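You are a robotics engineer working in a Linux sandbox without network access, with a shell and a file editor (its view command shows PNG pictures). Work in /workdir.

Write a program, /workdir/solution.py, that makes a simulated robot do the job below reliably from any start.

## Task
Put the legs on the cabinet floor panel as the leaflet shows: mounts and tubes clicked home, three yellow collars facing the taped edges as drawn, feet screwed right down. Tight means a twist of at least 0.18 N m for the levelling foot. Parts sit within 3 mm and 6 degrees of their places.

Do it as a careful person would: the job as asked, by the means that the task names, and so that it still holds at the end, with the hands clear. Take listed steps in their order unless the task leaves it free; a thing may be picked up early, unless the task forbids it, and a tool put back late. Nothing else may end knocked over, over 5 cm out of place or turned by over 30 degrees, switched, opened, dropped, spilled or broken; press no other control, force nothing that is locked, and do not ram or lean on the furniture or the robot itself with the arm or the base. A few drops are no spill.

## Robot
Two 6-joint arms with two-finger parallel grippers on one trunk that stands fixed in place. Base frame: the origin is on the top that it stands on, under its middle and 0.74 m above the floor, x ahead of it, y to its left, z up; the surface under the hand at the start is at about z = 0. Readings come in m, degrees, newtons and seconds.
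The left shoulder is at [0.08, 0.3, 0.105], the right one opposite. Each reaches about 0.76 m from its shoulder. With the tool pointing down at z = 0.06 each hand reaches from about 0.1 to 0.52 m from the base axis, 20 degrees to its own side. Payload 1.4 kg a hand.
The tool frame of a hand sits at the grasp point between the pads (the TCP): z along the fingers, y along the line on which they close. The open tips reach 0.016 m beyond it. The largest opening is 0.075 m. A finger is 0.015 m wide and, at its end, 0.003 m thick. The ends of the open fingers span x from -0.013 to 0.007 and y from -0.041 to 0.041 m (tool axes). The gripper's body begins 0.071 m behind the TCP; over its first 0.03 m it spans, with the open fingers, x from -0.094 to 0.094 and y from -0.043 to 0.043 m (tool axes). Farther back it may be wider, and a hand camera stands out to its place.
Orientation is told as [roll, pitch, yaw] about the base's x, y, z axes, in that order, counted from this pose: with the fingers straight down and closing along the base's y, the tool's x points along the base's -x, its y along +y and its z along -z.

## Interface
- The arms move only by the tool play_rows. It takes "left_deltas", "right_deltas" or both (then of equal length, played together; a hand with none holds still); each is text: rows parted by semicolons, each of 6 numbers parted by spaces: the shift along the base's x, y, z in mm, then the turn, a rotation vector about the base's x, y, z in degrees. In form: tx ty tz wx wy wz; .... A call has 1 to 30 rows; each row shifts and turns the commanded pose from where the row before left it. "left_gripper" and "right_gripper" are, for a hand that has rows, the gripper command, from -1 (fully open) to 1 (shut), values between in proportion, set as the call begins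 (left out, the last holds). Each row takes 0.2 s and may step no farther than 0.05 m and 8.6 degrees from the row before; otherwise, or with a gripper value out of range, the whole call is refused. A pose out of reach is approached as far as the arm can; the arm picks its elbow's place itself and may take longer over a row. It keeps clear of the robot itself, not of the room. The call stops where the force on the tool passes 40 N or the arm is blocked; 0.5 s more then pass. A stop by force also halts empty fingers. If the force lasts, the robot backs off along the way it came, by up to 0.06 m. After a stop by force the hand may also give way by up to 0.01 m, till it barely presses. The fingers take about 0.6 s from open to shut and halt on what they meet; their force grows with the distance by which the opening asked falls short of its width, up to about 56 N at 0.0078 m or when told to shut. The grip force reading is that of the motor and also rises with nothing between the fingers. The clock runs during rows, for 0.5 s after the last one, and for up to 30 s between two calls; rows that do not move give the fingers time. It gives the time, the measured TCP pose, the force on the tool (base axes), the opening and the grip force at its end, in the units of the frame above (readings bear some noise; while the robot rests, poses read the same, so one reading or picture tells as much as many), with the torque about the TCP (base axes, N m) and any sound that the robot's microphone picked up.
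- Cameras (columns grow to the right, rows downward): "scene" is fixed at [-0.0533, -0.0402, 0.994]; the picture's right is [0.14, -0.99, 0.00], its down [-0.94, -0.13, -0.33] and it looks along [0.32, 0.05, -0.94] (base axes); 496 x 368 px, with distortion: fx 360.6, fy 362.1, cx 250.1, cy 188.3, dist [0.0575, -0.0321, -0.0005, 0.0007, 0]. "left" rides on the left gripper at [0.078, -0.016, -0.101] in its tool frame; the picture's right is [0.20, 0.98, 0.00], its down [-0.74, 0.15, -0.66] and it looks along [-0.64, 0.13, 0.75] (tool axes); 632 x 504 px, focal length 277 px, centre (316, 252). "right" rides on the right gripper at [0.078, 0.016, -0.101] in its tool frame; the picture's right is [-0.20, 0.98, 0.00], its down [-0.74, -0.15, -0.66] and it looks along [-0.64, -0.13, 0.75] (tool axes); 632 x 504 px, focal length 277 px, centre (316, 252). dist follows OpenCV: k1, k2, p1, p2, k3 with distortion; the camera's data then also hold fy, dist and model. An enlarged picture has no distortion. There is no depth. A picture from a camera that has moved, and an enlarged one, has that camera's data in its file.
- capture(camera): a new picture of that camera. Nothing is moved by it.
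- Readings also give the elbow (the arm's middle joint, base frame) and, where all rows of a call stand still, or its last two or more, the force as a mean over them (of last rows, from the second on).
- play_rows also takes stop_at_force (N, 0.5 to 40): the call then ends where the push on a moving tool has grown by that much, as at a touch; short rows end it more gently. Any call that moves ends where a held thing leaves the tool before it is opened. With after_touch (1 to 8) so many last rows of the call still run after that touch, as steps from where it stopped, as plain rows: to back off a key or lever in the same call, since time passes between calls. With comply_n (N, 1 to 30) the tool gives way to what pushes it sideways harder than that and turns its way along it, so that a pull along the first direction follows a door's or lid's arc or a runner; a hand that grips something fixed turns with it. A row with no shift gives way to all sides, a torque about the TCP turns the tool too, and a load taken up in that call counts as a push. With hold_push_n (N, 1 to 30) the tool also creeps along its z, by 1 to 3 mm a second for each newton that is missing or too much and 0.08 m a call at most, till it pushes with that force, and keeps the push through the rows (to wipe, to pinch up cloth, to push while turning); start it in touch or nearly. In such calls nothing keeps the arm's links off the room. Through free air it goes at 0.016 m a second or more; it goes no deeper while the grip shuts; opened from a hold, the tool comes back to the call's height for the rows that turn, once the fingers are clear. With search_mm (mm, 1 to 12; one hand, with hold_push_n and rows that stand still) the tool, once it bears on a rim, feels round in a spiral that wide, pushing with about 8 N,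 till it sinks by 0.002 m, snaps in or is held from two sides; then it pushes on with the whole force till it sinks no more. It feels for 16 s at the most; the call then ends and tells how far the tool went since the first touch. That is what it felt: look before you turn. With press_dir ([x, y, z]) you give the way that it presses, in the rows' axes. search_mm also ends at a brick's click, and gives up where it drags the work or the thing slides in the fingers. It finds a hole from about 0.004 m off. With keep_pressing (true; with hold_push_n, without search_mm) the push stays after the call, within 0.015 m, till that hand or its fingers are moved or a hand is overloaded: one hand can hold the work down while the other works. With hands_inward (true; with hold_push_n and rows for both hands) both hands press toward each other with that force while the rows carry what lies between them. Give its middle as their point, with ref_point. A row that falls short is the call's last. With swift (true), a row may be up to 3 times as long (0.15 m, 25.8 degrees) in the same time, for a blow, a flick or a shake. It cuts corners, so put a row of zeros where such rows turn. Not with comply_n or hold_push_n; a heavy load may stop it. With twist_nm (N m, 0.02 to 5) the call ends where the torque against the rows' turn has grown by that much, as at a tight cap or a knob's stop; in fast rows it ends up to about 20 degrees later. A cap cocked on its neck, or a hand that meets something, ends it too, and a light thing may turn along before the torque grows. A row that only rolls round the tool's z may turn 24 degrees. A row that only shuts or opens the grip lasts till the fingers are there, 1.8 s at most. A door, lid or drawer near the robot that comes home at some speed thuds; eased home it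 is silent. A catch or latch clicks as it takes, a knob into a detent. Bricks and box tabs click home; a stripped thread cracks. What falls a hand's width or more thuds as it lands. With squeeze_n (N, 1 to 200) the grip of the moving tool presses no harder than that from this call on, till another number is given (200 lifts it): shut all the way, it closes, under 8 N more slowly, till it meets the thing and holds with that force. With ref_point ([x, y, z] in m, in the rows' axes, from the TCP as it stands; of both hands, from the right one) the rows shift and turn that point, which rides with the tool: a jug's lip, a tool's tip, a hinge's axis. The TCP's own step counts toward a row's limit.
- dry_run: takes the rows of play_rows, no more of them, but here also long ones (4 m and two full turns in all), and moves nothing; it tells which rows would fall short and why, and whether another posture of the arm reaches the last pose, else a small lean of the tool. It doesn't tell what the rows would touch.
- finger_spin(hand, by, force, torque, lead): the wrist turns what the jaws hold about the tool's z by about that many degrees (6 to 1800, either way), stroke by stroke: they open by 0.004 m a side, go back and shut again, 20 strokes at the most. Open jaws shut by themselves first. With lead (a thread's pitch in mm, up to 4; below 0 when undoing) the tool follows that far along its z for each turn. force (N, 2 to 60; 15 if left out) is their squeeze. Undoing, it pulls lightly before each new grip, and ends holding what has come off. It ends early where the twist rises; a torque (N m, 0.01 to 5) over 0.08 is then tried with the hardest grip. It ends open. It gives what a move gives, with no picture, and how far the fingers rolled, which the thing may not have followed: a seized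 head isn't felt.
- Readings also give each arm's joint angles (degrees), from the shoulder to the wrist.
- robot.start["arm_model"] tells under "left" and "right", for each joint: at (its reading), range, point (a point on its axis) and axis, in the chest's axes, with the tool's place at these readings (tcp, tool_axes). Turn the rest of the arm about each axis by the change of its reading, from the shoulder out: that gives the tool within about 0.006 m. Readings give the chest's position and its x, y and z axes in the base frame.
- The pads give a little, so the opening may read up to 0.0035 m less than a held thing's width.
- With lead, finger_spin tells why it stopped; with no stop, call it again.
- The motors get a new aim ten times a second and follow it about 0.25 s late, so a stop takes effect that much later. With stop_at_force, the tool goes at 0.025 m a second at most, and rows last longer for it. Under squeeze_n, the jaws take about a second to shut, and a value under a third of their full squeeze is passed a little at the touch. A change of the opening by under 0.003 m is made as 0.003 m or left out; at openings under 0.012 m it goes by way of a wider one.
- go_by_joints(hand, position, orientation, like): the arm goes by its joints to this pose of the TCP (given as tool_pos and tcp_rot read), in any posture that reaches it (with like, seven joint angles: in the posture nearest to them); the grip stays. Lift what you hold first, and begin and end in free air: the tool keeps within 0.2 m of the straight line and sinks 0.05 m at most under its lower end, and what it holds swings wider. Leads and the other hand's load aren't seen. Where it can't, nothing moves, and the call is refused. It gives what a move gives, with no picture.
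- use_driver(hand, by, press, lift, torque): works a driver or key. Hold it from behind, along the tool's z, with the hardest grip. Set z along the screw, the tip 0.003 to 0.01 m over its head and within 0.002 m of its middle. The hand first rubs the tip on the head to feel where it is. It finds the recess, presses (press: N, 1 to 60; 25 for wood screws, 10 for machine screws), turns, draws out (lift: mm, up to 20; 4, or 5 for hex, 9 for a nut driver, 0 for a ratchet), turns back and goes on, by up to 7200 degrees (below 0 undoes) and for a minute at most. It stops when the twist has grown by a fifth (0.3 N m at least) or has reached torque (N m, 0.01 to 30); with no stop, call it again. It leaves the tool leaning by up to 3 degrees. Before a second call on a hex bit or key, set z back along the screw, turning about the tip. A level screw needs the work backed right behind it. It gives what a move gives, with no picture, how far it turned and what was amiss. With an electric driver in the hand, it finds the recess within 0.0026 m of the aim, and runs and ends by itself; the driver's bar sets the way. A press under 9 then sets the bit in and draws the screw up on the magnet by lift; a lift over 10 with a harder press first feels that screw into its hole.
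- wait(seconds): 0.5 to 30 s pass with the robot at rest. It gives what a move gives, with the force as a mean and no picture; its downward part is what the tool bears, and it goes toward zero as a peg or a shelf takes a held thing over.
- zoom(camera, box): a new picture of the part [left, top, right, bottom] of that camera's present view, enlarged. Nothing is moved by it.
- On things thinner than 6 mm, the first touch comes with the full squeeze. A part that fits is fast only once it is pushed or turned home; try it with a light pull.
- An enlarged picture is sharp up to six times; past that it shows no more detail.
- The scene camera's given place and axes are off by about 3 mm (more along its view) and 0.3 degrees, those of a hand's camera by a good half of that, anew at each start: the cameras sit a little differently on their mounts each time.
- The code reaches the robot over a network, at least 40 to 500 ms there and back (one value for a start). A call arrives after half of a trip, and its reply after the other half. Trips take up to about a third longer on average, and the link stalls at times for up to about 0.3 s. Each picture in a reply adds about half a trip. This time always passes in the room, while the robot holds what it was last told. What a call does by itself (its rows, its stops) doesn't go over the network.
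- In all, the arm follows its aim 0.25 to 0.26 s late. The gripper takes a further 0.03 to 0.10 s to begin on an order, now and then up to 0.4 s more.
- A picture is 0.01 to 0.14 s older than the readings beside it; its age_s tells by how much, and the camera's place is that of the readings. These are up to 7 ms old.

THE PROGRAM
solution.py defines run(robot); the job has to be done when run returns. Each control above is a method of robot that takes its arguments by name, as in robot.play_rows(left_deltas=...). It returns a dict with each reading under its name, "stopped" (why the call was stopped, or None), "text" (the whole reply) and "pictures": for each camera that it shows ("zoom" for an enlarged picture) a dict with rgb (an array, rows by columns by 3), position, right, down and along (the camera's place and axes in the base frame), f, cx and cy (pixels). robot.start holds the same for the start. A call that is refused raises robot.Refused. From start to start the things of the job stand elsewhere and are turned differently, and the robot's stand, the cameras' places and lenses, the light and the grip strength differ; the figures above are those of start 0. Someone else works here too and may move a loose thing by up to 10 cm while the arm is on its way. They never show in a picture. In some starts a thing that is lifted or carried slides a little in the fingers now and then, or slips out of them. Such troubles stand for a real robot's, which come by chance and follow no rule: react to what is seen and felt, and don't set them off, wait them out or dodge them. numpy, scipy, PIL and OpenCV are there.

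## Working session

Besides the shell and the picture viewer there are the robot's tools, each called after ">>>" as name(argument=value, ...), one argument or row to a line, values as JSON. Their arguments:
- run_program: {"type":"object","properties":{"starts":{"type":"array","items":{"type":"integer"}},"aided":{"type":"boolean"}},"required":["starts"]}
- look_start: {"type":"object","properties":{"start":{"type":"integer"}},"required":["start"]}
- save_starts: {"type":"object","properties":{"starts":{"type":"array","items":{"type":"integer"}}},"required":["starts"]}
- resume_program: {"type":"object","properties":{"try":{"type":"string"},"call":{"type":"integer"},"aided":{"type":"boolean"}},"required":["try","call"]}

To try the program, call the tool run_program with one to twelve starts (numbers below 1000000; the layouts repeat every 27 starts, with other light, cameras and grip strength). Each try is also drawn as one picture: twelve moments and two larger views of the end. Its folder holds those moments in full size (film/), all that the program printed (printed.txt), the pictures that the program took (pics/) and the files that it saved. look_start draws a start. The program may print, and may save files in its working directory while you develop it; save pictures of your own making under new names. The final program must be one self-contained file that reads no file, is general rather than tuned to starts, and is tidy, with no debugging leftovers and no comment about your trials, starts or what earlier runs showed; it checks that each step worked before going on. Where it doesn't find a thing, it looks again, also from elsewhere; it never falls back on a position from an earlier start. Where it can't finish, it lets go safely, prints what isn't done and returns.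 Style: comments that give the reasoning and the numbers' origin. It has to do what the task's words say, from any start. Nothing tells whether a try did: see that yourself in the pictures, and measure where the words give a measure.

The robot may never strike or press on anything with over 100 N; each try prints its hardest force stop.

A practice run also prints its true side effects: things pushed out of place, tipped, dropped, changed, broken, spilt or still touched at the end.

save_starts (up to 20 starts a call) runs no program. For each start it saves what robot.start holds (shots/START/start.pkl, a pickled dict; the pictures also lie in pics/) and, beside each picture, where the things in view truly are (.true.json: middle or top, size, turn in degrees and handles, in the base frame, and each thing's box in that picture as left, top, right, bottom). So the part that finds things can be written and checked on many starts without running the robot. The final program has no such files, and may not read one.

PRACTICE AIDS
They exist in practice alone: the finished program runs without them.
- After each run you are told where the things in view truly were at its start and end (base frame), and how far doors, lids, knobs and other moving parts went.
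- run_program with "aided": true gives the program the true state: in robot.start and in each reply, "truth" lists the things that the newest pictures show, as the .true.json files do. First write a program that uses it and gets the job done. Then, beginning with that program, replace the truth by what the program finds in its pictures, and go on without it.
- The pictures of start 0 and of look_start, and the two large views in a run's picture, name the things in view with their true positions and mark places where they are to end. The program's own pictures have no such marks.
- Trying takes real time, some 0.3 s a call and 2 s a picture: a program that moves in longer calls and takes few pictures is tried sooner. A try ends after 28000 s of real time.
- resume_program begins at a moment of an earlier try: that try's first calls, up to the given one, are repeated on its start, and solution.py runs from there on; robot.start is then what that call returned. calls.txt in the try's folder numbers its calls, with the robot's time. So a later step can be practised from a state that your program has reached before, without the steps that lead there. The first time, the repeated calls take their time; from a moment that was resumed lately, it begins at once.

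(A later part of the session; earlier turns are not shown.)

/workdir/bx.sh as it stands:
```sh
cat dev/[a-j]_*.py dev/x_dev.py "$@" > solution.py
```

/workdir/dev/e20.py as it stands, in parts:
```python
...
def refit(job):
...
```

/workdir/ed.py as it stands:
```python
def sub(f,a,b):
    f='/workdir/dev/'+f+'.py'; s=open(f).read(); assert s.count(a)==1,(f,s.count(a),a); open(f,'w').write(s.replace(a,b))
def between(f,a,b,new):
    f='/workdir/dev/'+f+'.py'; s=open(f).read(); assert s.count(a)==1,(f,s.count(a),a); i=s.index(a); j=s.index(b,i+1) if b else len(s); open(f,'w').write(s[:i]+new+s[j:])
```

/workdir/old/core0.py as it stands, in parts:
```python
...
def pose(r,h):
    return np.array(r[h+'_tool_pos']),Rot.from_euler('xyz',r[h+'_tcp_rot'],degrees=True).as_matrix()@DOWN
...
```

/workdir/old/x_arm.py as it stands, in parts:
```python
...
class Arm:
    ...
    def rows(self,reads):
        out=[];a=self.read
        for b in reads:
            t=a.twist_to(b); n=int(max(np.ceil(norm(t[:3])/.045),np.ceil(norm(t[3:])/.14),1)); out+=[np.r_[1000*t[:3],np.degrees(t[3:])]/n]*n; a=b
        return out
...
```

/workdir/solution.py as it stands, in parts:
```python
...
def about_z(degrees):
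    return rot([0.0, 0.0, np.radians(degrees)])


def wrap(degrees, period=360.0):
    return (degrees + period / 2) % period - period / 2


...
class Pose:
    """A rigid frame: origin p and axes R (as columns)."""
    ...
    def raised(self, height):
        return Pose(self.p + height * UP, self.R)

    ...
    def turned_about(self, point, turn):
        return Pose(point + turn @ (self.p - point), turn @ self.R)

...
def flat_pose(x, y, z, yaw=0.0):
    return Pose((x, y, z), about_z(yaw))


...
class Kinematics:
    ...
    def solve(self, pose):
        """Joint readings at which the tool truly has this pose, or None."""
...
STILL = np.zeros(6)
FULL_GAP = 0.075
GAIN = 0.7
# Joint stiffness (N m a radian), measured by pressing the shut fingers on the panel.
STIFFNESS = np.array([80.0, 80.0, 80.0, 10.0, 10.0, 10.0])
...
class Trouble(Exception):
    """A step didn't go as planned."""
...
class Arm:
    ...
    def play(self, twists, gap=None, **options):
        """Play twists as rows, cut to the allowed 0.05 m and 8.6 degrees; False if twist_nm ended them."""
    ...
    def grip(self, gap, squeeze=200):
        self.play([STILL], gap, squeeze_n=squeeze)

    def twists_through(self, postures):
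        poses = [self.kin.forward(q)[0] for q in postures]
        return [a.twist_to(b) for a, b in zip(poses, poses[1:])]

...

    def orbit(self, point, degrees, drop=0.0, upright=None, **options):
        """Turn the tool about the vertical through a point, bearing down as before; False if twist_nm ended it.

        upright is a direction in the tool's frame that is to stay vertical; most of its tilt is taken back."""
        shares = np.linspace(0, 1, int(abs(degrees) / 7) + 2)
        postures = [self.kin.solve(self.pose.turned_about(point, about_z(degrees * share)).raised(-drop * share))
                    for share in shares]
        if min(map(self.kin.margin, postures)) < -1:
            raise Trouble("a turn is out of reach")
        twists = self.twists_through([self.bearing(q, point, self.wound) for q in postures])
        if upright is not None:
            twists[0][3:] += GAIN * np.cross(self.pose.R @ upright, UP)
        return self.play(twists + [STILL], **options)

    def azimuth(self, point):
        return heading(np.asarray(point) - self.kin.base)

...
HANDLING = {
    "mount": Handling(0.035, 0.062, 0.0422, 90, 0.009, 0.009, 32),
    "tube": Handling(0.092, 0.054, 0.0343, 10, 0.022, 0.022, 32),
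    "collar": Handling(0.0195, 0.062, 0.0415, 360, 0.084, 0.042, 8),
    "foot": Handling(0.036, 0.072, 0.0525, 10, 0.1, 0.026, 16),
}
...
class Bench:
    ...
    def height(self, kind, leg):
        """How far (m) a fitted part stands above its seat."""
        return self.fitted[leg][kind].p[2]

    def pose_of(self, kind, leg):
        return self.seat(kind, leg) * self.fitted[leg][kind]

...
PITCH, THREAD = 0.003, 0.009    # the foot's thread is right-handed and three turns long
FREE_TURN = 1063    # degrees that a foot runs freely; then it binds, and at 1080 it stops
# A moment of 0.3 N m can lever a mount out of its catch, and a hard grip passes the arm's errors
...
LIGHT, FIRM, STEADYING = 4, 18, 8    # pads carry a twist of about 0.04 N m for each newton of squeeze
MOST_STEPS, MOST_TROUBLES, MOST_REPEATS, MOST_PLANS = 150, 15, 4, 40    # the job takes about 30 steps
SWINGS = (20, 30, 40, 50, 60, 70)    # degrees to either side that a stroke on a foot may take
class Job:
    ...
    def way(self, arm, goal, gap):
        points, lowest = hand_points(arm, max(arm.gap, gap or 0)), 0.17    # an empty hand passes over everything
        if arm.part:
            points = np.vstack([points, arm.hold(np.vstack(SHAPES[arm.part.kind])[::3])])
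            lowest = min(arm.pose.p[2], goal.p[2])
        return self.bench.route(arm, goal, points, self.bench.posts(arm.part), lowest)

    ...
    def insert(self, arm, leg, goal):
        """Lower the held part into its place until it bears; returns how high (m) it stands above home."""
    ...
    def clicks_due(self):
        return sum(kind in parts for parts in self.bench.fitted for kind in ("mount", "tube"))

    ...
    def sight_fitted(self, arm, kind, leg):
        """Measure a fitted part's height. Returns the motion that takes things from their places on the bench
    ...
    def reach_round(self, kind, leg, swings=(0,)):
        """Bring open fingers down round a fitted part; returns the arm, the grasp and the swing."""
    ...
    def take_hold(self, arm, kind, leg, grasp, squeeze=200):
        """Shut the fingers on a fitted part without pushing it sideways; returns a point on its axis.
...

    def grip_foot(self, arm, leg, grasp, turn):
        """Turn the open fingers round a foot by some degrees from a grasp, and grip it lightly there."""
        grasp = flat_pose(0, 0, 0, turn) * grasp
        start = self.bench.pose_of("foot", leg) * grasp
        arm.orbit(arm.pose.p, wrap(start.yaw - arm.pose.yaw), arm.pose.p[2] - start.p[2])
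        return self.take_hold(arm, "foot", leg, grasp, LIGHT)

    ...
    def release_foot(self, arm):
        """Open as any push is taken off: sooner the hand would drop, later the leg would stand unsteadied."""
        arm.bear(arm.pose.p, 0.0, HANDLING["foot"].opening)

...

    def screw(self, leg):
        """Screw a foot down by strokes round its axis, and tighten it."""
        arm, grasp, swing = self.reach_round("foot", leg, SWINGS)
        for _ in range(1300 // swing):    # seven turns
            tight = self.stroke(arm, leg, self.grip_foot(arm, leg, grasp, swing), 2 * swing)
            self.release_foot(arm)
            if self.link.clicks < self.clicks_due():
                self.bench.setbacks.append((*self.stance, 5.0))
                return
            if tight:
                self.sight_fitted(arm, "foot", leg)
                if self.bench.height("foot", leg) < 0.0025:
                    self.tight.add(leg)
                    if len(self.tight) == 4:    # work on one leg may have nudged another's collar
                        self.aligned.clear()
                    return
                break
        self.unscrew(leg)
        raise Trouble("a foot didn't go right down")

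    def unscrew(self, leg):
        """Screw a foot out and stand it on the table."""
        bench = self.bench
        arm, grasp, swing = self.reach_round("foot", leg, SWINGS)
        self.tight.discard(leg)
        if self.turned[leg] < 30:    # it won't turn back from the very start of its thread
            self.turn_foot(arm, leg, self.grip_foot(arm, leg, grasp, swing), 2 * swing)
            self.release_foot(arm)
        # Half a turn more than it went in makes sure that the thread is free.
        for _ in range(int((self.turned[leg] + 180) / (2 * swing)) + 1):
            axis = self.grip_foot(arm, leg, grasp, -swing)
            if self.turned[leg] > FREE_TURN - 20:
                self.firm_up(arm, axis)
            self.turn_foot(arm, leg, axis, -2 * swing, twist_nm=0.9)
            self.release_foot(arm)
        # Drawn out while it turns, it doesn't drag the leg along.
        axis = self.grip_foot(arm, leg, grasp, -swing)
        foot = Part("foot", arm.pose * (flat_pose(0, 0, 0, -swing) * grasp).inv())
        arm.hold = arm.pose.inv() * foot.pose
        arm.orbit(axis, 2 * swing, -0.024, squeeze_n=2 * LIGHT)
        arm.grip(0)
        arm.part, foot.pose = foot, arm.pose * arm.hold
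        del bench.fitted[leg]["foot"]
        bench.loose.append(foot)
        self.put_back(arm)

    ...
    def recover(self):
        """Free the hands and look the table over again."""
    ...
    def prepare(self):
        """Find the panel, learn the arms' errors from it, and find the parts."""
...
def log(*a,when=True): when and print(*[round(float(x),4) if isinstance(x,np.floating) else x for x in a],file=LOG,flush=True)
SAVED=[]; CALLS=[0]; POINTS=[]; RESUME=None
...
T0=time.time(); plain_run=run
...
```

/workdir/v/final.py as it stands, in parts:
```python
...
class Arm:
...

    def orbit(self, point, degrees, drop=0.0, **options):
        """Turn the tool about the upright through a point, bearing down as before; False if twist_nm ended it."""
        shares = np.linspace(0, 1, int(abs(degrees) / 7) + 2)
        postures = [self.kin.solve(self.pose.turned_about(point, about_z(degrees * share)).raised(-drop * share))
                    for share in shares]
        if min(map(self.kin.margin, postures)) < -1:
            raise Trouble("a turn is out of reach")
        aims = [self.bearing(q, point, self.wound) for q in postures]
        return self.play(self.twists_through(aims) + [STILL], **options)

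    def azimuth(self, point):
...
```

>>> run_program(
  starts=[201,127,146],
  aided=true,
)

```text
start 201: the program ran to its end; ended at 3505 s after 2118 calls; force stops 0; side effects: none; picture: runs/072_start201/film.png
truly, at the start (base frame, m): cabinet floor panel middle [0.302, 0.138, 0.009], turned -92.0 degrees; plinth collar middle [0.489, 0.236, 0.012], turned -93.0 degrees; plinth collar middle [0.392, 0.32, 0.012], turned -124.0 degrees; plinth collar middle [0.431, 0.429, 0.012], turned 32.0 degrees; leg mount middle [0.194, 0.351, 0.018], turned -99.0 degrees; leg tube middle [0.37, -0.047, 0.052], turned -93.0 degrees; levelling foot middle [0.217, -0.046, 0.021], turned -95.0 degrees; leg tube middle [0.377, -0.149, 0.052], turned -106.0 degrees; levelling foot middle [0.166, -0.126, 0.021], turned -78.0 degrees; leg mount middle [0.297, 0.35, 0.018], turned -112.0 degrees; leg tube middle [0.494, -0.058, 0.052], turned -104.0 degrees; levelling foot middle [0.295, -0.046, 0.021], turned -97.0 degrees; leg mount middle [0.32, 0.453, 0.018], turned -100.0 degrees; leg tube middle [0.478, -0.169, 0.052], turned -72.0 degrees; levelling foot middle [0.282, -0.148, 0.021], turned -65.0 degrees; black hob breaker middle [0.345, -0.314, 0.037], turned -90.0 degrees
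truly, at the end (base frame, m): cabinet floor panel middle [0.3, 0.143, 0.009], turned -94.0 degrees; plinth collar middle [0.489, 0.236, 0.012], turned -93.0 degrees; plinth collar middle [0.392, 0.32, 0.012], turned -124.0 degrees; plinth collar middle [0.431, 0.429, 0.012], turned 32.0 degrees; leg mount middle [0.194, 0.351, 0.018], turned -99.0 degrees; leg tube middle [0.219, 0.241, 0.074], turned -66.0 degrees; levelling foot middle [0.217, -0.046, 0.021], turned -95.0 degrees; leg mount middle [0.153, 0.447, 0.018], turned -119.0 degrees; leg tube middle [0.377, -0.149, 0.052], turned -106.0 degrees; levelling foot middle [0.219, 0.241, 0.121], turned 125.0 degrees; leg mount middle [0.219, 0.241, 0.027], turned -95.0 degrees; leg tube middle [0.494, -0.058, 0.052], turned -104.0 degrees; levelling foot middle [0.295, -0.046, 0.021], turned -97.0 degrees; leg mount middle [0.32, 0.453, 0.018], turned -100.0 degrees; leg tube middle [0.478, -0.169, 0.052], turned -72.0 degrees; levelling foot middle [0.282, -0.148, 0.021], turned -65.0 degrees
light 0 72
undo 0 9
(0.7, 8, 18) ok:70c:1078:f-16:p0 POP:32c:1095 ok:27c:1088:f172:p0 POP:27c:1088
(0, 8, 18) ok:28c:1088:f-16:p0 ok:27c:1089:f172:p0 ok:27c:1088:f172:p0 POP:28c:1088
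(0.7, 0, 18) ok:21c:1081:f-17:p0 ok:22c:1081:f172:p0 ok:28c:1088:f172:p-1 POP:26c:1088
(0.7, 4, 13) POP:21c:1081 ok:27c:1088:f172:p0 POP:23c:1082

start 127: the program ran to its end; ended at 2941 s after 1884 calls; force stops 0; side effects: none; picture: runs/072_start127/film.png
truly, at the start (base frame, m): cabinet floor panel middle [0.3, 0.049, 0.009], turned -87.0 degrees; plinth collar middle [0.369, 0.248, 0.012], turned -89.0 degrees; plinth collar middle [0.392, 0.332, 0.012], turned -106.0 degrees; plinth collar middle [0.464, 0.283, 0.012], turned 1.0 degrees; leg mount middle [0.108, 0.158, 0.018], turned -69.0 degrees; leg tube middle [0.366, -0.133, 0.052], turned -89.0 degrees; levelling foot middle [0.192, -0.147, 0.021], turned -56.0 degrees; leg mount middle [0.227, 0.32, 0.018], turned -72.0 degrees; leg tube middle [0.403, -0.213, 0.052], turned -95.0 degrees; levelling foot middle [0.109, -0.165, 0.021], turned -95.0 degrees; leg mount middle [0.287, 0.237, 0.018], turned -91.0 degrees; leg tube middle [0.495, -0.086, 0.052], turned -102.0 degrees; levelling foot middle [0.286, -0.157, 0.021], turned -99.0 degrees; leg mount middle [0.313, 0.349, 0.018], turned -85.0 degrees; leg tube middle [0.495, -0.175, 0.052], turned -66.0 degrees; levelling foot middle [0.293, -0.257, 0.021], turned -70.0 degrees
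truly, at the end (base frame, m): cabinet floor panel middle [0.3, 0.055, 0.009], turned -89.0 degrees; plinth collar middle [0.369, 0.248, 0.012], turned -89.0 degrees; plinth collar middle [0.392, 0.332, 0.012], turned -106.0 degrees; plinth collar middle [0.464, 0.283, 0.012], turned 1.0 degrees; leg mount middle [0.108, 0.158, 0.018], turned -69.0 degrees; leg tube middle [0.366, -0.133, 0.052], turned -89.0 degrees; levelling foot middle [0.212, 0.146, 0.121], turned 2.0 degrees; leg tube middle [0.403, -0.213, 0.052], turned -95.0 degrees; levelling foot middle [0.109, -0.165, 0.021], turned -95.0 degrees; leg mount middle [0.212, 0.146, 0.027], turned 179.0 degrees; leg tube middle [0.495, -0.086, 0.052], turned -102.0 degrees; levelling foot middle [0.286, -0.157, 0.021], turned -99.0 degrees; leg mount middle [0.313, 0.349, 0.018], turned -85.0 degrees; leg tube middle [0.212, 0.146, 0.074], turned -12.0 degrees; levelling foot middle [0.293, -0.257, 0.021], turned -70.0 degrees; purple oven breaker middle [0.345, -0.316, 0.037], turned -90.0 degrees
light 0 32
undo 0 25
(0.7, 8, 18) ok:25c:1085:f64:p0 ok:24c:1084:f63:p0 ok:21c:1080:f62:p0 ok:23c:1082:f63:p0 ok:27c:1088:f62:p0 ok:21c:1080:f62:p0 ok:25c:1086:f62:p0
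(0, 8, 18) ok:21c:1080:f64:p0 ok:24c:1082:f62:p0 ok:25c:1086:f62:p0 ok:25c:1085:f63:p0 ok:22c:1082:f62:p0 ok:22c:1081:f62:p0
(0.7, 0, 18) ok:26c:1086:f65:p-1 ok:22c:1081:f63:p0 ok:21c:1080:f63:p0 ok:22c:1082:f62:p0 ok:22c:1081:f62:p0 ok:25c:1085:f62:p0
(0.7, 4, 13) ok:29c:1089:f65:p0 ok:22c:1082:f62:p0 ok:32c:1095:f63:p0 ok:24c:1082:f62:p0 ok:27c:1087:f62:p0 ok:22c:1081:f62:p0

start 146: the program ran to its end; ended at 3062 s after 2090 calls; force stops 0; side effects: none; picture: runs/072_start146/film.png
truly, at the start (base frame, m): cabinet floor panel middle [0.288, 0.131, 0.009], turned -90.0 degrees; plinth collar middle [0.391, 0.344, 0.012], turned -68.0 degrees; plinth collar middle [0.479, 0.439, 0.012], turned -132.0 degrees; plinth collar middle [0.488, 0.32, 0.012], turned -17.0 degrees; leg mount middle [0.168, 0.323, 0.018], turned -83.0 degrees; leg tube middle [0.381, -0.041, 0.052], turned -98.0 degrees; levelling foot middle [0.084, 0.054, 0.021], turned -86.0 degrees; leg mount middle [0.202, 0.435, 0.018], turned -119.0 degrees; leg tube middle [0.38, -0.109, 0.052], turned -108.0 degrees; levelling foot middle [0.165, -0.108, 0.021], turned -63.0 degrees; leg mount middle [0.304, 0.321, 0.018], turned -63.0 degrees; leg tube middle [0.474, 0.011, 0.052], turned -115.0 degrees; levelling foot middle [0.279, -0.052, 0.021], turned -86.0 degrees; leg mount middle [0.325, 0.43, 0.018], turned -82.0 degrees; leg tube middle [0.473, -0.151, 0.052], turned -81.0 degrees; levelling foot middle [0.261, -0.134, 0.021], turned -104.0 degrees
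truly, at the end (base frame, m): cabinet floor panel middle [0.286, 0.138, 0.009], turned -92.0 degrees; plinth collar middle [0.391, 0.344, 0.012], turned -68.0 degrees; plinth collar middle [0.479, 0.439, 0.012], turned -132.0 degrees; plinth collar middle [0.488, 0.32, 0.012], turned -17.0 degrees; leg mount middle [0.168, 0.323, 0.018], turned -83.0 degrees; leg tube middle [0.203, 0.233, 0.074], turned -53.0 degrees; levelling foot middle [0.084, 0.054, 0.021], turned -86.0 degrees; leg mount middle [0.202, 0.435, 0.018], turned -119.0 degrees; leg tube middle [0.38, -0.109, 0.052], turned -108.0 degrees; levelling foot middle [0.209, 0.143, 0.039], turned 130.0 degrees; leg mount middle [0.203, 0.233, 0.027], turned -92.0 degrees; leg tube middle [0.474, 0.011, 0.052], turned -115.0 degrees; levelling foot middle [0.279, -0.052, 0.021], turned -86.0 degrees; leg mount middle [0.325, 0.43, 0.018], turned -82.0 degrees; leg tube middle [0.473, -0.151, 0.052], turned -81.0 degrees; levelling foot middle [0.203, 0.233, 0.121], turned 86.0 degrees
light 0 59
undo 0 17
(0.7, 8, 18) ok:25c:1084:f72:p0 ok:24c:1084:f71:p0 ok:26c:1087:f71:p0 ok:22c:1082:f70:p0 POP:21c:1081
(0, 8, 18) ok:21c:1080:f72:p0 ok:22c:1082:f71:p0 ok:22c:1082:f71:p0 ok:22c:1081:f70:p0 POP:26c:1086
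(0.7, 0, 18) ok:24c:1084:f71:p0 ok:26c:1086:f71:p-1 ok:22c:1081:f71:p0 ok:21c:1081:f70:p-1 POP:27c:1089
(0.7, 4, 13) ok:22c:1081:f71:p0 ok:26c:1087:f71:p0 ok:23c:1083:f71:p0 ok:22c:1083:f70:p0 ok:24c:1085:f150:p0
```

```bash
cd /workdir && cp old/final_0305.py solution.py; cat > /tmp/a.py <<'EOF'
import re,sys,numpy as np
for r in ('072_start201','072_start146'):
    v=None; rows=[]
    for l in open(f'/workdir/runs/{r}/log.txt'):
        if l.startswith('RESULT begin'): v=l[13:].strip(); rows=[]
        elif v and l.startswith('      turn'):
            x=[float(t) for t in re.findall(r'-?\d+\.?\d*',l)]; rows.append(x)
        elif v and 'heard : pop' in l: rows.append('POP')
        elif v and l.startswith('RESULT') :
            if 'POP' in rows:
                i=rows.index('POP'); print(r[-3:],v,'pop at step',i,'of',len(rows)-1)
                for x in rows[max(i-3,1):i]: print('     ',x[1],'F',x[2:5],'M',x[5:8],'tilt',x[11:13])
            v=None
EOF
python3 /tmp/a.py; grep -A26 "RESULT begin (0, 8, 18)" runs/072_start201/log.txt | grep -E "turn|firm" | head -24 | sed 's/True//' | cut -c7-125
```

```text
201 (0.7, 0, 18) pop at step 1 of 17
201 (0.7, 4, 13) pop at step 2 of 17
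      1062.0 F [0.2, -2.2, 3.2] M [0.28, -0.04, 0.17] tilt [0.15, 0.06]
201 (0.7, 8, 18) pop at step 5 of 28
      1064.0 F [-0.4, -1.1, 6.8] M [-0.02, -0.03, 0.21] tilt [-0.15, -0.07]
      1065.0 F [-0.6, -0.9, 8.1] M [-0.02, -0.04, 0.22] tilt [-0.12, -0.06]
      1067.0 F [0.3, -0.7, 6.5] M [0.0, 0.01, 0.18] tilt [-0.18, 0.02]
201 (0.7, 4, 13) pop at step 1 of 19
201 (0.7, 8, 18) pop at step 1 of 23
201 (0, 8, 18) pop at step 1 of 23
201 (0.7, 0, 18) pop at step 3 of 22
      1063.0 F [-0.1, -1.3, 0.7] M [0.16, 0.03, 0.17] tilt [-0.06, -0.1]
      1065.0 F [0.4, -0.3, 1.4] M [0.24, 0.02, 0.2] tilt [-0.12, -0.19]
146 (0.7, 8, 18) pop at step 3 of 20
      1063.0 F [0.8, -1.6, 4.7] M [0.1, 0.07, 0.16] tilt [-0.18, 0.1]
      1064.0 F [1.8, -4.4, 7.7] M [0.07, 0.02, 0.25] tilt [-0.09, 0.04]
146 (0, 8, 18) pop at step 7 of 18
      1067.0 F [0.0, -2.2, 5.9] M [0.15, -0.03, 0.25] tilt [-0.03, -0.08]
      1068.0 F [0.4, -1.5, 7.4] M [0.2, -0.07, 0.27] tilt [-0.14, -0.12]
      1069.0 F [0.0, -2.2, 8.3] M [0.21, 0.0, 0.3] tilt [-0.03, 0.01]
146 (0.7, 8, 18) pop at step 1 of 17
146 (0, 8, 18) pop at step 7 of 22
      1066.0 F [0.6, -1.7, 7.2] M [0.2, -0.01, 0.25] tilt [0.05, 0.11]
      1068.0 F [0.5, -1.4, 7.0] M [0.06, 0.0, 0.21] tilt [-0.04, 0.1]
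      1069.0 F [-0.6, -1.6, 6.7] M [0.13, -0.04, 0.2] tilt [0.05, 0.02]
146 (0.7, 0, 18) pop at step 4 of 23
      1064.0 F [-0.2, -2.4, 0.0] M [0.21, -0.02, 0.14] tilt [0.13, -0.03]
      1065.0 F [-1.0, 0.1, 0.2] M [0.13, -0.17, 0.09] tilt [-0.03, 0.06]
      1066.0 F [-1.7, -0.7, 0.6] M [0.06, -0.08, 0.12] tilt [-0.04, 0.02]
turn 86.0 1061  [-1.1 -1.1  1.2] [ 0.06 -0.06  0.17] [ 1.08 -2.15 -0.96] [-0. -0.] 2
firm [-0.08 -0.2 ] [ 0.  -1.6  7.3] [ 0.15 -0.03  0.13]
turn 1.0 1062  [-0.4 -2.1  8. ] [ 0.18 -0.19  0.2 ] [ 0.55 -2.49 -1.45] [-0.01 -0.4 ] 2
turn 1.2 1064  [-0.7 -3.6  6.3] [ 0.27 -0.23  0.21] [ 0.56 -2.44 -1.43] [ 0.21 -0.47] 2
turn 1.2 1065  [-1.9 -1.6  7.2] [ 0.18 -0.12  0.19] [ 0.57 -2.55 -1.52] [ 0.17 -0.39] 2
turn 0.7 1066  [-0.9 -1.4  6.9] [ 0.16 -0.09  0.24] [ 0.25 -2.71 -1.62] [ 0.18 -0.38] 2
turn 1.5 1067  [-2.1 -1.3  6.9] [ 0.17 -0.07  0.21] [ 0.26 -2.74 -1.62] [ 0.2  -0.38] 2
turn 0.9 1068  [-1.3 -1.6  7.5] [ 0.16 -0.2   0.28] [ 0.24 -2.72 -1.73] [ 0.16 -0.66] 2
turn 1.6 1070  [-1.1 -2.9  7.2] [ 0.25 -0.19  0.34] [-0.05 -2.98 -1.82] [ 0.22 -0.73] 2
turn 1.5 1071  [-1.5 -2.3  6.6] [ 0.18 -0.08  0.26] [-0.04 -2.89 -1.82] [ 0.18 -0.64] 2
turn 0.7 1072  [-1.6 -0.8  6.6] [ 0.14 -0.06  0.25] [-0.04 -2.77 -1.82] [ 0.27 -0.58] 2
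turn 1.5 1073  [-2.1 -1.5  6.2] [ 0.14 -0.1   0.29] [-0.14 -3.01 -1.82] [ 0.28 -0.58] 2
turn 1.0 1074  [-0.7 -1.3  6.5] [ 0.12 -0.04  0.3 ] [-0.24 -3.01 -1.81] [ 0.25 -0.49] 2
turn 1.5 1076  [-0.8 -1.7  7.1] [ 0.11 -0.07  0.3 ] [-0.35 -3.03 -1.91] [ 0.35 -0.44] 2
turn 1.2 1077  [-2.2 -1.8  6.9] [ 0.19 -0.22  0.35] [-0.23 -2.96 -1.89] [ 0.51 -0.48] 2
turn 1.5 1078  [-2.1  0.   6.7] [ 0.05 -0.2   0.25] [-0.14 -2.89 -1.79] [ 0.33 -0.56] 2
turn 0.9 1079  [-0.7 -0.1  7.3] [ 0.06 -0.09  0.31] [-0.33 -3.12 -1.89] [ 0.34 -0.56] 2
turn 1.3 1081  [-0.9  0.   8.1] [ 0.13 -0.02  0.33] [-0.43 -3.03 -1.88] [ 0.35 -0.56] 2
turn 1.0 1082  [-0.8 -1.5  6.8] [ 0.07 -0.08  0.4 ] [-0.53 -3.03 -1.88] [ 0.33 -0.47] 2
turn 1.1 1083  [-1.8  0.   6.8] [ 0.1  -0.19  0.4 ] [-0.63 -2.62 -1.98] [ 0.28 -0.59] 2
turn 1.8 1084  [-0.3 -1.8  7.2] [ 0.08 -0.09  0.3 ] [-0.71 -2.69 -2.35] [ 0.3  -0.89] 2
turn 1.5 1086  [-0.1 -1.7  7.8] [ 0.07 -0.06  0.3 ] [-0.9  -2.28 -2.43] [ 0.15 -0.73] 2
turn 68.3 1062  [ 0.2 -3.2  0.1] [ 0.14 -0.18  0.2 ] [ 0.75 -1.71 -0.39] [0. 0.] 2
firm [-0.13 -0.01] [ 1.7 -0.8  7.7] [0.08 0.11 0.09]
```

```bash
cd /workdir && cat > /tmp/a.py <<'EOF'
import re,sys,numpy as np
for r in sys.argv[1:]:
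    v=None; rows=[]; out=[]
    for l in open(f'/workdir/runs/{r}/log.txt'):
        if l.startswith('RESULT begin'): v=l[13:].strip(); rows=[]
        elif v and l.startswith('      turn'): rows.append([float(t) for t in re.findall(r'-?\d+\.?\d*',l)])
        elif v and l.startswith('      firm'): rows.append('firm')
        elif v and 'heard : pop' in l: rows.append('POP')
        elif v and l.startswith('RESULT') :
            i=rows.index('firm'); x=[t for t in rows[:i] if t!='POP'][-1]
            out.append((x[0],v,('POP %d'%(rows.index('POP')-i)) if 'POP' in rows else '',x[8:11])); v=None
    print(r); [print('  ',*o) for o in sorted(out)]
EOF
python3 /tmp/a.py 072_start201 072_start146; grep -n "^FOOT\|\"foot\": \[" -A3 dev/e_parts.py | cut -c1-200; grep stance runs/072_start201/log.txt runs/072_start146/log.txt | cut -c16- | sort | uniq -c
```

```text
072_start201
   10.7 (0, 8, 18)  [0.52, 0.23, -0.94]
   18.2 (0.7, 4, 13) POP -1 [-1.03, -0.71, 0.4]
   21.0 (0.7, 0, 18) POP 3 [-0.59, -0.03, -0.34]
   23.5 (0.7, 8, 18)  [0.2, -0.44, 1.52]
   47.2 (0.7, 0, 18)  [0.68, -0.83, 0.73]
   55.2 (0.7, 0, 18) POP 1 [0.08, -1.06, 0.14]
   56.1 (0.7, 8, 18)  [0.6, -1.64, 0.38]
   60.4 (0.7, 4, 13)  [0.88, -1.91, 0.86]
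   60.5 (0.7, 4, 13) POP 2 [0.13, -1.65, 0.01]
   63.0 (0, 8, 18) POP -1 [0.15, -0.98, 0.24]
   63.2 (0.7, 8, 18) POP 5 [0.03, -1.01, -0.23]
   65.0 (0.7, 8, 18) POP -1 [0.01, -1.21, -0.46]
   68.3 (0, 8, 18)  [0.75, -1.71, -0.39]
   79.3 (0.7, 0, 18)  [-1.8, -0.43, -0.22]
   86.0 (0, 8, 18)  [1.08, -2.15, -0.96]
072_start146
   9.5 (0.7, 8, 18)  [0.09, -0.15, 0.15]
   10.3 (0.7, 4, 13)  [0.1, -0.6, 0.17]
   15.2 (0, 8, 18)  [0.81, 0.17, 0.64]
   17.5 (0, 8, 18)  [0.36, 0.28, -0.68]
   18.0 (0.7, 4, 13)  [-0.39, -0.76, -0.4]
   19.5 (0, 8, 18) POP 7 [-2.52, -0.02, -0.7]
   21.1 (0.7, 0, 18)  [0.76, -0.43, -0.01]
   22.9 (0.7, 8, 18) POP -1 [0.31, 0.59, 0.28]
   26.4 (0.7, 4, 13)  [0.7, -0.98, 1.06]
   27.3 (0.7, 0, 18)  [0.6, -0.71, 0.04]
   27.3 (0.7, 8, 18) POP 3 [0.18, -0.5, 0.44]
   28.1 (0.7, 0, 18)  [1.2, -0.51, 0.16]
   31.8 (0.7, 4, 13)  [0.49, -0.85, 0.05]
   39.2 (0, 8, 18) POP 7 [0.63, -0.89, 0.32]
   42.9 (0, 8, 18)  [1.12, -1.56, 0.01]
   47.0 (0.7, 8, 18)  [0.28, -1.62, -0.15]
   56.4 (0.7, 0, 18) POP 4 [-0.16, -0.86, 0.67]
   56.6 (0.7, 4, 13)  [0.32, -0.93, 0.03]
   58.3 (0.7, 0, 18)  [-1.17, -0.72, -0.62]
   62.9 (0.7, 8, 18)  [0.04, -1.63, -0.48]
29:    "foot": [lathe((25.7, 27), (26.7, 28), (26.7, 38.8), (25.7, 41)), lathe((11.3, 0), (13, 2), (13, 27))],
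30-}
31-TUBE_NECK = lathe((17.5, 77), (17.5, 104))    # what stands out of a collar and hides its far side
32-HEIGHTS = {"mount": 0.035, "tube": 0.104, "collar": 0.024, "foot": 0.041}
      5 01/log.txt:   stance left 0 340 0 15.0
      3 01/log.txt:   stance left 15 340 50 3.7
      1 01/log.txt:   stance left 15 340 50 3.8
      6 01/log.txt:   stance left 15 340 60 3.6
      4 01/log.txt:   stance left 15 340 60 3.7
      3 01/log.txt:   stance left 20 340 50 3.8
      3 01/log.txt:   stance left 20 340 50 3.9
      1 46/log.txt:   stance left 15 330 50 3.7
      5 46/log.txt:   stance left 15 330 50 3.8
      1 46/log.txt:   stance left 15 340 50 3.8
      1 46/log.txt:   stance left 15 340 50 3.9
      8 46/log.txt:   stance left 20 330 50 3.9
      1 46/log.txt:   stance left 20 330 50 4.0
      1 46/log.txt:   stance left 20 340 50 3.8
      2 46/log.txt:   stance left 20 340 50 3.9
      3 46/log.txt:   stance left 20 340 50 4.1
      3 46/log.txt:   stance left 8 340 0 15.1
```

```bash
cd /workdir && cat > /tmp/p2.py <<'EOF'
import sys; sys.path.insert(0,'/workdir')
from ed import *
between('f_arm','    def orbit(self','    def azimuth','''    def orbit(self, point, degrees, drop=0.0, **options):
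        """Turn the tool about the upright through a point, sinking by drop on the way."""
        shares = np.linspace(0, 1, int(abs(degrees) / 7) + 2)
        postures = [self.kin.solve(self.pose.turned_about(point, about_z(degrees * share)).raised(-drop * share))
                    for share in shares]
        if min(map(self.kin.margin, postures)) < -1:
            raise Trouble("a turn is out of reach")
        self.play(self.twists_through(postures) + [STILL], **options)

''')
sub('f_arm','GAIN = 0.7\n','')
between('i_job','FREE_TURN = 1063','MOST_STEPS, MOST_TROUBLES','''FREE_TURN, FULL_TURN = 1060, 1080    # degrees at which a foot begins to bind, and at which it stops
# A moment of 0.3 N m can lever a mount out of its catch, and pads that hold fast pass the arm's
# errors on to it. So a foot is never squeezed (N) much harder than its twist of the moment needs.
LIGHT, FIRM = 4, 20    # pads carry a twist of about 0.03 N m for each newton of squeeze
RAMP = 15
''')
between('i_job','    def grip_foot(self','    def screw(self','''    def grip_foot(self, arm, leg, grasp, turn, squeeze=LIGHT):
        """Turn the open fingers round a foot by some degrees from a grasp, and grip it there."""
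        grasp = flat_pose(0, 0, 0, turn) * grasp
        start = self.bench.pose_of("foot", leg) * grasp
        arm.orbit(arm.pose.p, wrap(start.yaw - arm.pose.yaw), arm.pose.p[2] - start.p[2])
        return self.take_hold(arm, "foot", leg, grasp, squeeze)

    def turn_foot(self, arm, leg, axis, degrees, **options):
        """Screw a gripped foot in (or out, below 0), and count its turns."""
        bench, yaw = self.bench, arm.pose.yaw
        arm.orbit(axis, -degrees, PITCH * degrees / 360, **options)
        turned = wrap(yaw - arm.pose.yaw - degrees) + degrees
        self.turned[leg] = np.clip(self.turned[leg] + turned, 0, FULL_TURN)
        bench.fitted[leg]["foot"] = Pose().raised(np.clip(bench.height("foot", leg) - PITCH * turned / 360, 0, THREAD))
        log('      turn', round(turned, 1), round(self.turned[leg]), options, arm.force, arm.torque, 1000 * (arm.pose.p - axis), self.link.clicks)

    def stroke(self, arm, leg, axis, room):
        """Turn a gripped foot by up to room degrees; True once it is tight."""
        if self.turned[leg] < FREE_TURN:
            self.turn_foot(arm, leg, axis, min(FULL_TURN - self.turned[leg], room))
            return False
        # The pads serve as a slipping clutch, whose squeeze is raised as they go round.
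        for squeeze in np.linspace(LIGHT, FIRM, RAMP + 1)[1:]:
            self.turn_foot(arm, leg, axis, room / RAMP, squeeze_n=float(squeeze))
            # The joints' friction adds up to 0.15 N m to the reading, so this is well over the 0.18
            # asked for. One reading may be 0.1 N m off, so a high one is taken again at rest.
            if arm.torque[2] > 0.42:
                arm.play([STILL])
                log('      again', arm.torque[2])
                if arm.torque[2] > 0.38:
                    log('      tight', round(squeeze, 1), arm.torque[2])
                    return True
        return False

''')
sub('i_job','''2 * swing)
            self.release_foot(arm)
            if self.link.clicks''','''2 * swing)
            arm.grip(HANDLING["foot"].opening)
            if self.link.clicks''')
between('i_job','''        if self.turned[leg] < 30:''','''        # Drawn out while''','''        if self.turned[leg] < 30:    # it won't turn back from the very start of its thread
            self.turn_foot(arm, leg, self.grip_foot(arm, leg, grasp, swing), 2 * swing)
            arm.grip(HANDLING["foot"].opening)
        # Half a turn more than it went in makes sure that the thread is free.
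        for _ in range(int((self.turned[leg] + 180) / (2 * swing)) + 1):
            axis = self.grip_foot(arm, leg, grasp, -swing, FIRM if self.turned[leg] > FREE_TURN - 20 else LIGHT)
            self.turn_foot(arm, leg, axis, -2 * swing)
            arm.grip(HANDLING["foot"].opening)
''')
sub('i_job','''axis = self.grip_foot(arm, leg, grasp, -swing)
        foot =''','''axis = self.grip_foot(arm, leg, grasp, -swing, 2 * LIGHT)
        foot =''')
sub('i_job','-0.024, squeeze_n=2 * LIGHT)','-0.024)')
EOF
python3 /tmp/p2.py && cat > dev/e22.py <<'EOF'
import os,random
LEG=3; NOW={}; MINUTES=45
VARIANTS=[15,24]
def truth_log(truth):
    for t in truth:
        if 'foot' in t['name'] and t['centre'][2]>.1: NOW['foot']=t['yaw']
        if 'panel' in t['name']: NOW['panel']=t['yaw']
EOF
sed -n '/^def refit/,/^def cycle/p' dev/e20.py | sed '$d' >> dev/e22.py && cat >> dev/e22.py <<'EOF'
def cycle(job,v,count):
    global RAMP
    arm,grasp,swing=job.reach_round('foot',LEG,SWINGS); popped=lambda: job.link.clicks<job.clicks_due(); out=count.setdefault(v,[]); OPEN=HANDLING['foot'].opening
    RAMP=v; log('RESULT begin',v)
    for k in range(30):
        axis=job.grip_foot(arm,LEG,grasp,swing); last=job.turned[LEG]>=FREE_TURN; before=dict(NOW); n=CALLS[0]
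        tight=job.stroke(arm,LEG,axis,2*swing); arm.grip(OPEN)
        if not last:
            count['light'][1]+=1
            if popped(): count['light'][0]+=1; return False
        elif tight or popped(): break
        else: out.append('again')
    res=f"{'POP' if popped() else 'ok'}:{CALLS[0]-n}c"
    if popped(): out.append(res); log('RESULT',v,res); return True
    axis=job.grip_foot(arm,LEG,grasp,-swing); yaw=NOW['foot']; res+=f":f{wrap(yaw-NOW['panel']):.0f}"+(f":p{NOW['panel']-before['panel']:.0f}" if NOW['panel']!=before['panel'] else ''); out.append(res); log('RESULT',v,res)
    for s in (7,10,13): job.turn_foot(arm,LEG,axis,-7,squeeze_n=s)
    job.turn_foot(arm,LEG,axis,-30,squeeze_n=5)
    arm.grip(OPEN); count['undo'][1]+=1; count['undo'][0]+=popped()
    job.sight_fitted(arm,'foot',LEG); job.turned[LEG]=1080-wrap(NOW['foot']-yaw); log('RESULT undone',job.turned[LEG])
    return True
def plain_run(robot):
    random.seed(os.urandom(8)); job=Job(robot); job.prepare(); count={'light':[0,0],'undo':[0,0]}; n=0
    try:
        while time.time()-T0<60*MINUTES:
            refit(job); SAVED.clear()
            try: n+=cycle(job,VARIANTS[n%len(VARIANTS)],count)
            except Trouble as t: log('RESULT trouble',t); job.recover()
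    finally:
        for k,c in count.items(): print(k,*c)
EOF
sh bx.sh dev/e22.py && python3 -c "import ast;ast.parse(open('solution.py').read())"; grep -n "release_foot\|STEADYING\|twist_nm\|firm_up" solution.py
```

```text
716:        """Play twists as rows, cut to the allowed 0.05 m and 8.6 degrees; False if twist_nm ended them."""
730:            if stopped and "twist_nm" in options and "torque" in stopped:
```

>>> run_program(
  starts=[201,146],
  aided=true,
)

```text
start 201: the program ran to its end; ended at 1233 s after 747 calls; force stops 0; side effects: legs foot2 is still touched; picture: runs/073_start201/film.png
truly, at the start (base frame, m): cabinet floor panel middle [0.302, 0.138, 0.009], turned -92.0 degrees; plinth collar middle [0.489, 0.236, 0.012], turned -93.0 degrees; plinth collar middle [0.392, 0.32, 0.012], turned -124.0 degrees; plinth collar middle [0.431, 0.429, 0.012], turned 32.0 degrees; leg mount middle [0.194, 0.351, 0.018], turned -99.0 degrees; leg tube middle [0.37, -0.047, 0.052], turned -93.0 degrees; levelling foot middle [0.217, -0.046, 0.021], turned -95.0 degrees; leg tube middle [0.377, -0.149, 0.052], turned -106.0 degrees; levelling foot middle [0.166, -0.126, 0.021], turned -78.0 degrees; leg mount middle [0.297, 0.35, 0.018], turned -112.0 degrees; leg tube middle [0.494, -0.058, 0.052], turned -104.0 degrees; levelling foot middle [0.295, -0.046, 0.021], turned -97.0 degrees; leg mount middle [0.32, 0.453, 0.018], turned -100.0 degrees; leg tube middle [0.478, -0.169, 0.052], turned -72.0 degrees; levelling foot middle [0.282, -0.148, 0.021], turned -65.0 degrees; black hob breaker middle [0.345, -0.314, 0.037], turned -90.0 degrees
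truly, at the end (base frame, m): cabinet floor panel middle [0.285, 0.144, 0.009], turned -95.0 degrees; plinth collar middle [0.489, 0.236, 0.012], turned -93.0 degrees; plinth collar middle [0.392, 0.32, 0.012], turned -124.0 degrees; plinth collar middle [0.431, 0.429, 0.012], turned 32.0 degrees; leg mount middle [0.194, 0.351, 0.018], turned -99.0 degrees; leg tube middle [0.197, 0.25, 0.08], turned -61.0 degrees; levelling foot middle [0.217, -0.046, 0.021], turned -95.0 degrees; leg mount middle [0.153, 0.447, 0.018], turned -119.0 degrees; leg tube middle [0.377, -0.149, 0.052], turned -106.0 degrees; levelling foot middle [0.191, 0.256, 0.126], turned -126.0 degrees; leg mount middle [0.203, 0.244, 0.033], turned -95.0 degrees; leg tube middle [0.494, -0.058, 0.052], turned -104.0 degrees; levelling foot middle [0.295, -0.046, 0.021], turned -97.0 degrees; leg mount middle [0.32, 0.453, 0.018], turned -100.0 degrees; leg tube middle [0.478, -0.169, 0.052], turned -72.0 degrees; levelling foot middle [0.282, -0.148, 0.021], turned -65.0 degrees
light 0 26
undo 0 4
15 ok:10c:f61 ok:8c:f-31
24 ok:17c:f-31 ok:12c:f-30:p-3

start 146: the program ran to its end; ended at 3325 s after 2449 calls; force stops 0; side effects: none; picture: runs/073_start146/film.png
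truly, at the start (base frame, m): cabinet floor panel middle [0.288, 0.131, 0.009], turned -90.0 degrees; plinth collar middle [0.391, 0.344, 0.012], turned -68.0 degrees; plinth collar middle [0.479, 0.439, 0.012], turned -132.0 degrees; plinth collar middle [0.488, 0.32, 0.012], turned -17.0 degrees; leg mount middle [0.168, 0.323, 0.018], turned -83.0 degrees; leg tube middle [0.381, -0.041, 0.052], turned -98.0 degrees; levelling foot middle [0.084, 0.054, 0.021], turned -86.0 degrees; leg mount middle [0.202, 0.435, 0.018], turned -119.0 degrees; leg tube middle [0.38, -0.109, 0.052], turned -108.0 degrees; levelling foot middle [0.165, -0.108, 0.021], turned -63.0 degrees; leg mount middle [0.304, 0.321, 0.018], turned -63.0 degrees; leg tube middle [0.474, 0.011, 0.052], turned -115.0 degrees; levelling foot middle [0.279, -0.052, 0.021], turned -86.0 degrees; leg mount middle [0.325, 0.43, 0.018], turned -82.0 degrees; leg tube middle [0.473, -0.151, 0.052], turned -81.0 degrees; levelling foot middle [0.261, -0.134, 0.021], turned -104.0 degrees
truly, at the end (base frame, m): cabinet floor panel middle [0.229, 0.152, 0.009], turned -104.0 degrees; plinth collar middle [0.391, 0.344, 0.012], turned -68.0 degrees; plinth collar middle [0.479, 0.439, 0.012], turned -132.0 degrees; plinth collar middle [0.488, 0.32, 0.012], turned -17.0 degrees; leg mount middle [0.172, 0.336, 0.018], turned -103.0 degrees; leg tube middle [0.168, 0.263, 0.074], turned -70.0 degrees; levelling foot middle [0.056, 0.063, 0.021], turned -92.0 degrees; leg mount middle [0.202, 0.435, 0.018], turned -119.0 degrees; leg tube middle [0.38, -0.109, 0.052], turned -108.0 degrees; levelling foot middle [0.155, 0.173, 0.039], turned 107.0 degrees; leg mount middle [0.168, 0.263, 0.027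], turned -103.0 degrees; leg tube middle [0.474, 0.011, 0.052], turned -115.0 degrees; levelling foot middle [0.168, 0.263, 0.121], turned 6.0 degrees; leg mount middle [0.325, 0.43, 0.018], turned -82.0 degrees; leg tube middle [0.473, -0.151, 0.052], turned -81.0 degrees; levelling foot middle [0.238, -0.182, 0.021], turned -104.0 degrees
light 0 64
undo 1 41
15 ok:10c:f70:p-1 ok:11c:f71:p-1 ok:12c:f70:p-1 ok:9c:f71 ok:9c:f71:p-1 ok:9c:f71:p-1 ok:9c:f71 ok:9c:f69 ok:9c:f69 ok:9c:f68 ok:9c:f69 ok:9c:f69 ok:9c:f68 ok:12c:f68:p-1 ok:7c:f69:p-1 ok:11c:f69:p-1 ok:11c:f69:p-2 ok:10c:f69 ok:8c:f69 ok:9c:f69 ok:9c:f66
24 ok:10c:f70 ok:10c:f71 ok:13c:f71:p-1 ok:13c:f70 ok:13c:f71 ok:14c:f71 ok:14c:f69 ok:14c:f69 ok:13c:f69 ok:14c:f69:p-1 ok:13c:f69 ok:13c:f69 ok:14c:f68 ok:11c:f69 ok:15c:f69 ok:15c:f69 ok:13c:f69 ok:20c:f69 ok:14c:f69 ok:14c:f69
```

```bash
cd /workdir && cp old/final_0305.py solution.py; L=runs/073_start201/log.txt; tail -62 $L | grep -v -E "^   (panel|aimed)" | sed "s/{'squeeze_n': \([0-9.]\{1,4\}\)[0-9]*}/S\1/" | cut -c1-150
```

```text
   fitted foot 3 0.98 0.12 [-0.34 -0.13  0.42] 3.4
   hold [-0.43  0.14  0.32] 0.0527 [-0.9 -0.5  0.3]
      turn 4.6 1080 S5.06 [-0.3 -1.9  0. ] [0.16 0.03 0.33] [ 0.84  0.66 -0.21] 2
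      turn 5.6 1080 S6.13 [ 0.5 -2.5  0.9] [0.09 0.02 0.36] [ 1.97  0.48 -0.03] 2
      turn 7.8 1080 S7.2 [ 1.1 -0.5 -0.8] [0.11 0.07 0.2 ] [5.03 0.39 0.22] 2
      turn 7.4 1080 S8.26 [1.8 0.9 0. ] [-0.08  0.    0.07] [ 6.15 -0.16  0.58] 2
      turn 5.7 1080 S9.33 [ 1.4 -0.2 -0.5] [-0.05 -0.06  0.22] [ 4.29 -0.76  0.52] 2
      turn 6.0 1080 S10.4 [ 1.  -1.9  0.1] [0.11 0.03 0.37] [ 5.21 -1.36  0.88] 2
      turn 7.4 1080 S11.4 [ 1.4 -2.1  0. ] [0.07 0.05 0.29] [ 7.64 -3.37  1.25] 2
      turn 6.4 1080 S12.5 [ 1.4  0.1 -0.2] [-0.05 -0.02  0.27] [ 9.16 -5.05  1.19] 2
      turn 7.8 1080 S13.6 [ 1.  -0.2  0.7] [ 0.01 -0.11  0.21] [ 9.94 -7.44  1.33] 2
      turn 7.1 1080 S14.6 [ 2.3 -0.6  0.5] [ 0.   -0.06  0.14] [ 10.37 -10.33   1.93] 2
      turn 6.9 1080 S15.7 [ 2.7 -2.1 -0.8] [ 0.05 -0.03  0.16] [  9.85 -12.79   1.87] 2
      turn 7.5 1080 S16.8 [ 2.4 -1.3  0. ] [-0.05 -0.08  0.05] [  8.94 -15.84   1.97] 2
   ! 746 stopped : stopped in row 2 (left hand): the held thing left the tool; the commanded pose is now the measured one
   ! 746 heard : pop
RESULT trouble stopped in row 2 (left hand): the held thing left the tool; the commanded pose is now the measured one
   ! 747 stopped : stopped in row 1 (left hand): the held thing left the tool; the commanded pose is now the measured one
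Traceback (most recent call last):
  File "solution.py", line 2411, in plain_run
    try: n+=cycle(job,VARIANTS[n%len(VARIANTS)],count)
            ~~~~~^^^^^^^^^^^^^^^^^^^^^^^^^^^^^^^^^^^^^
  File "solution.py", line 2392, in cycle
    tight=job.stroke(arm,LEG,axis,2*swing); arm.grip(OPEN)
  File "solution.py", line 2032, in stroke
    self.turn_foot(arm, leg, axis, room / RAMP, squeeze_n=float(squeeze))
    ~~~~~~~~~~~~~~^^^^^^^^^^^^^^^^^^^^^^^^^^^^^^^^^^^^^^^^^^^^^^^^^^^^^^^
  File "solution.py", line 2019, in turn_foot
    arm.orbit(axis, -degrees, PITCH * degrees / 360, **options)
    ~~~~~~~~~^^^^^^^^^^^^^^^^^^^^^^^^^^^^^^^^^^^^^^^^^^^^^^^^^^
  File "solution.py", line 857, in orbit
    self.play(self.twists_through(postures) + [STILL], **options)
    ~~~~~~~~~^^^^^^^^^^^^^^^^^^^^^^^^^^^^^^^^^^^^^^^^^^^^^^^^^^^^
  File "solution.py", line 733, in play
    raise Trouble(stopped)
<run_path>.Trouble: stopped in row 2 (left hand): the held thing left the tool; the commanded pose is now the measured one

During handling of the above exception, another exception occurred:

Traceback (most recent call last):
  File "solution.py", line 2354, in run
    if RESUME is None: return plain_run(robot)
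                              ~~~~~~~~~^^^^^^^
  File "solution.py", line 2412, in plain_run
    except Trouble as t: log('RESULT trouble',t); job.recover()
                                                  ~~~~~~~~~~~^^
  File "solution.py", line 2212, in recover
    self.free_hands()
    ~~~~~~~~~~~~~~~^^
  File "solution.py", line 2202, in free_hands
    arm.bear(arm.pose.p, 0.0)
    ~~~~~~~~^^^^^^^^^^^^^^^^^
  File "solution.py", line 825, in bear
    self.play(self.twists_through([self.bearing(q, point, each) for each in forces]) + [STILL], gap)
    ~~~~~~~~~^^^^^^^^^^^^^^^^^^^^^^^^^^^^^^^^^^^^^^^^^^^^^^^^^^^^^^^^^^^^^^^^^^^^^^^^^^^^^^^^^^^^^^^
  File "solution.py", line 733, in play
    raise Trouble(stopped)
<run_path>.Trouble: stopped in row 1 (left hand): the held thing left the tool; the commanded pose is now the measured one

end 747 cpu 59 real 1074
```

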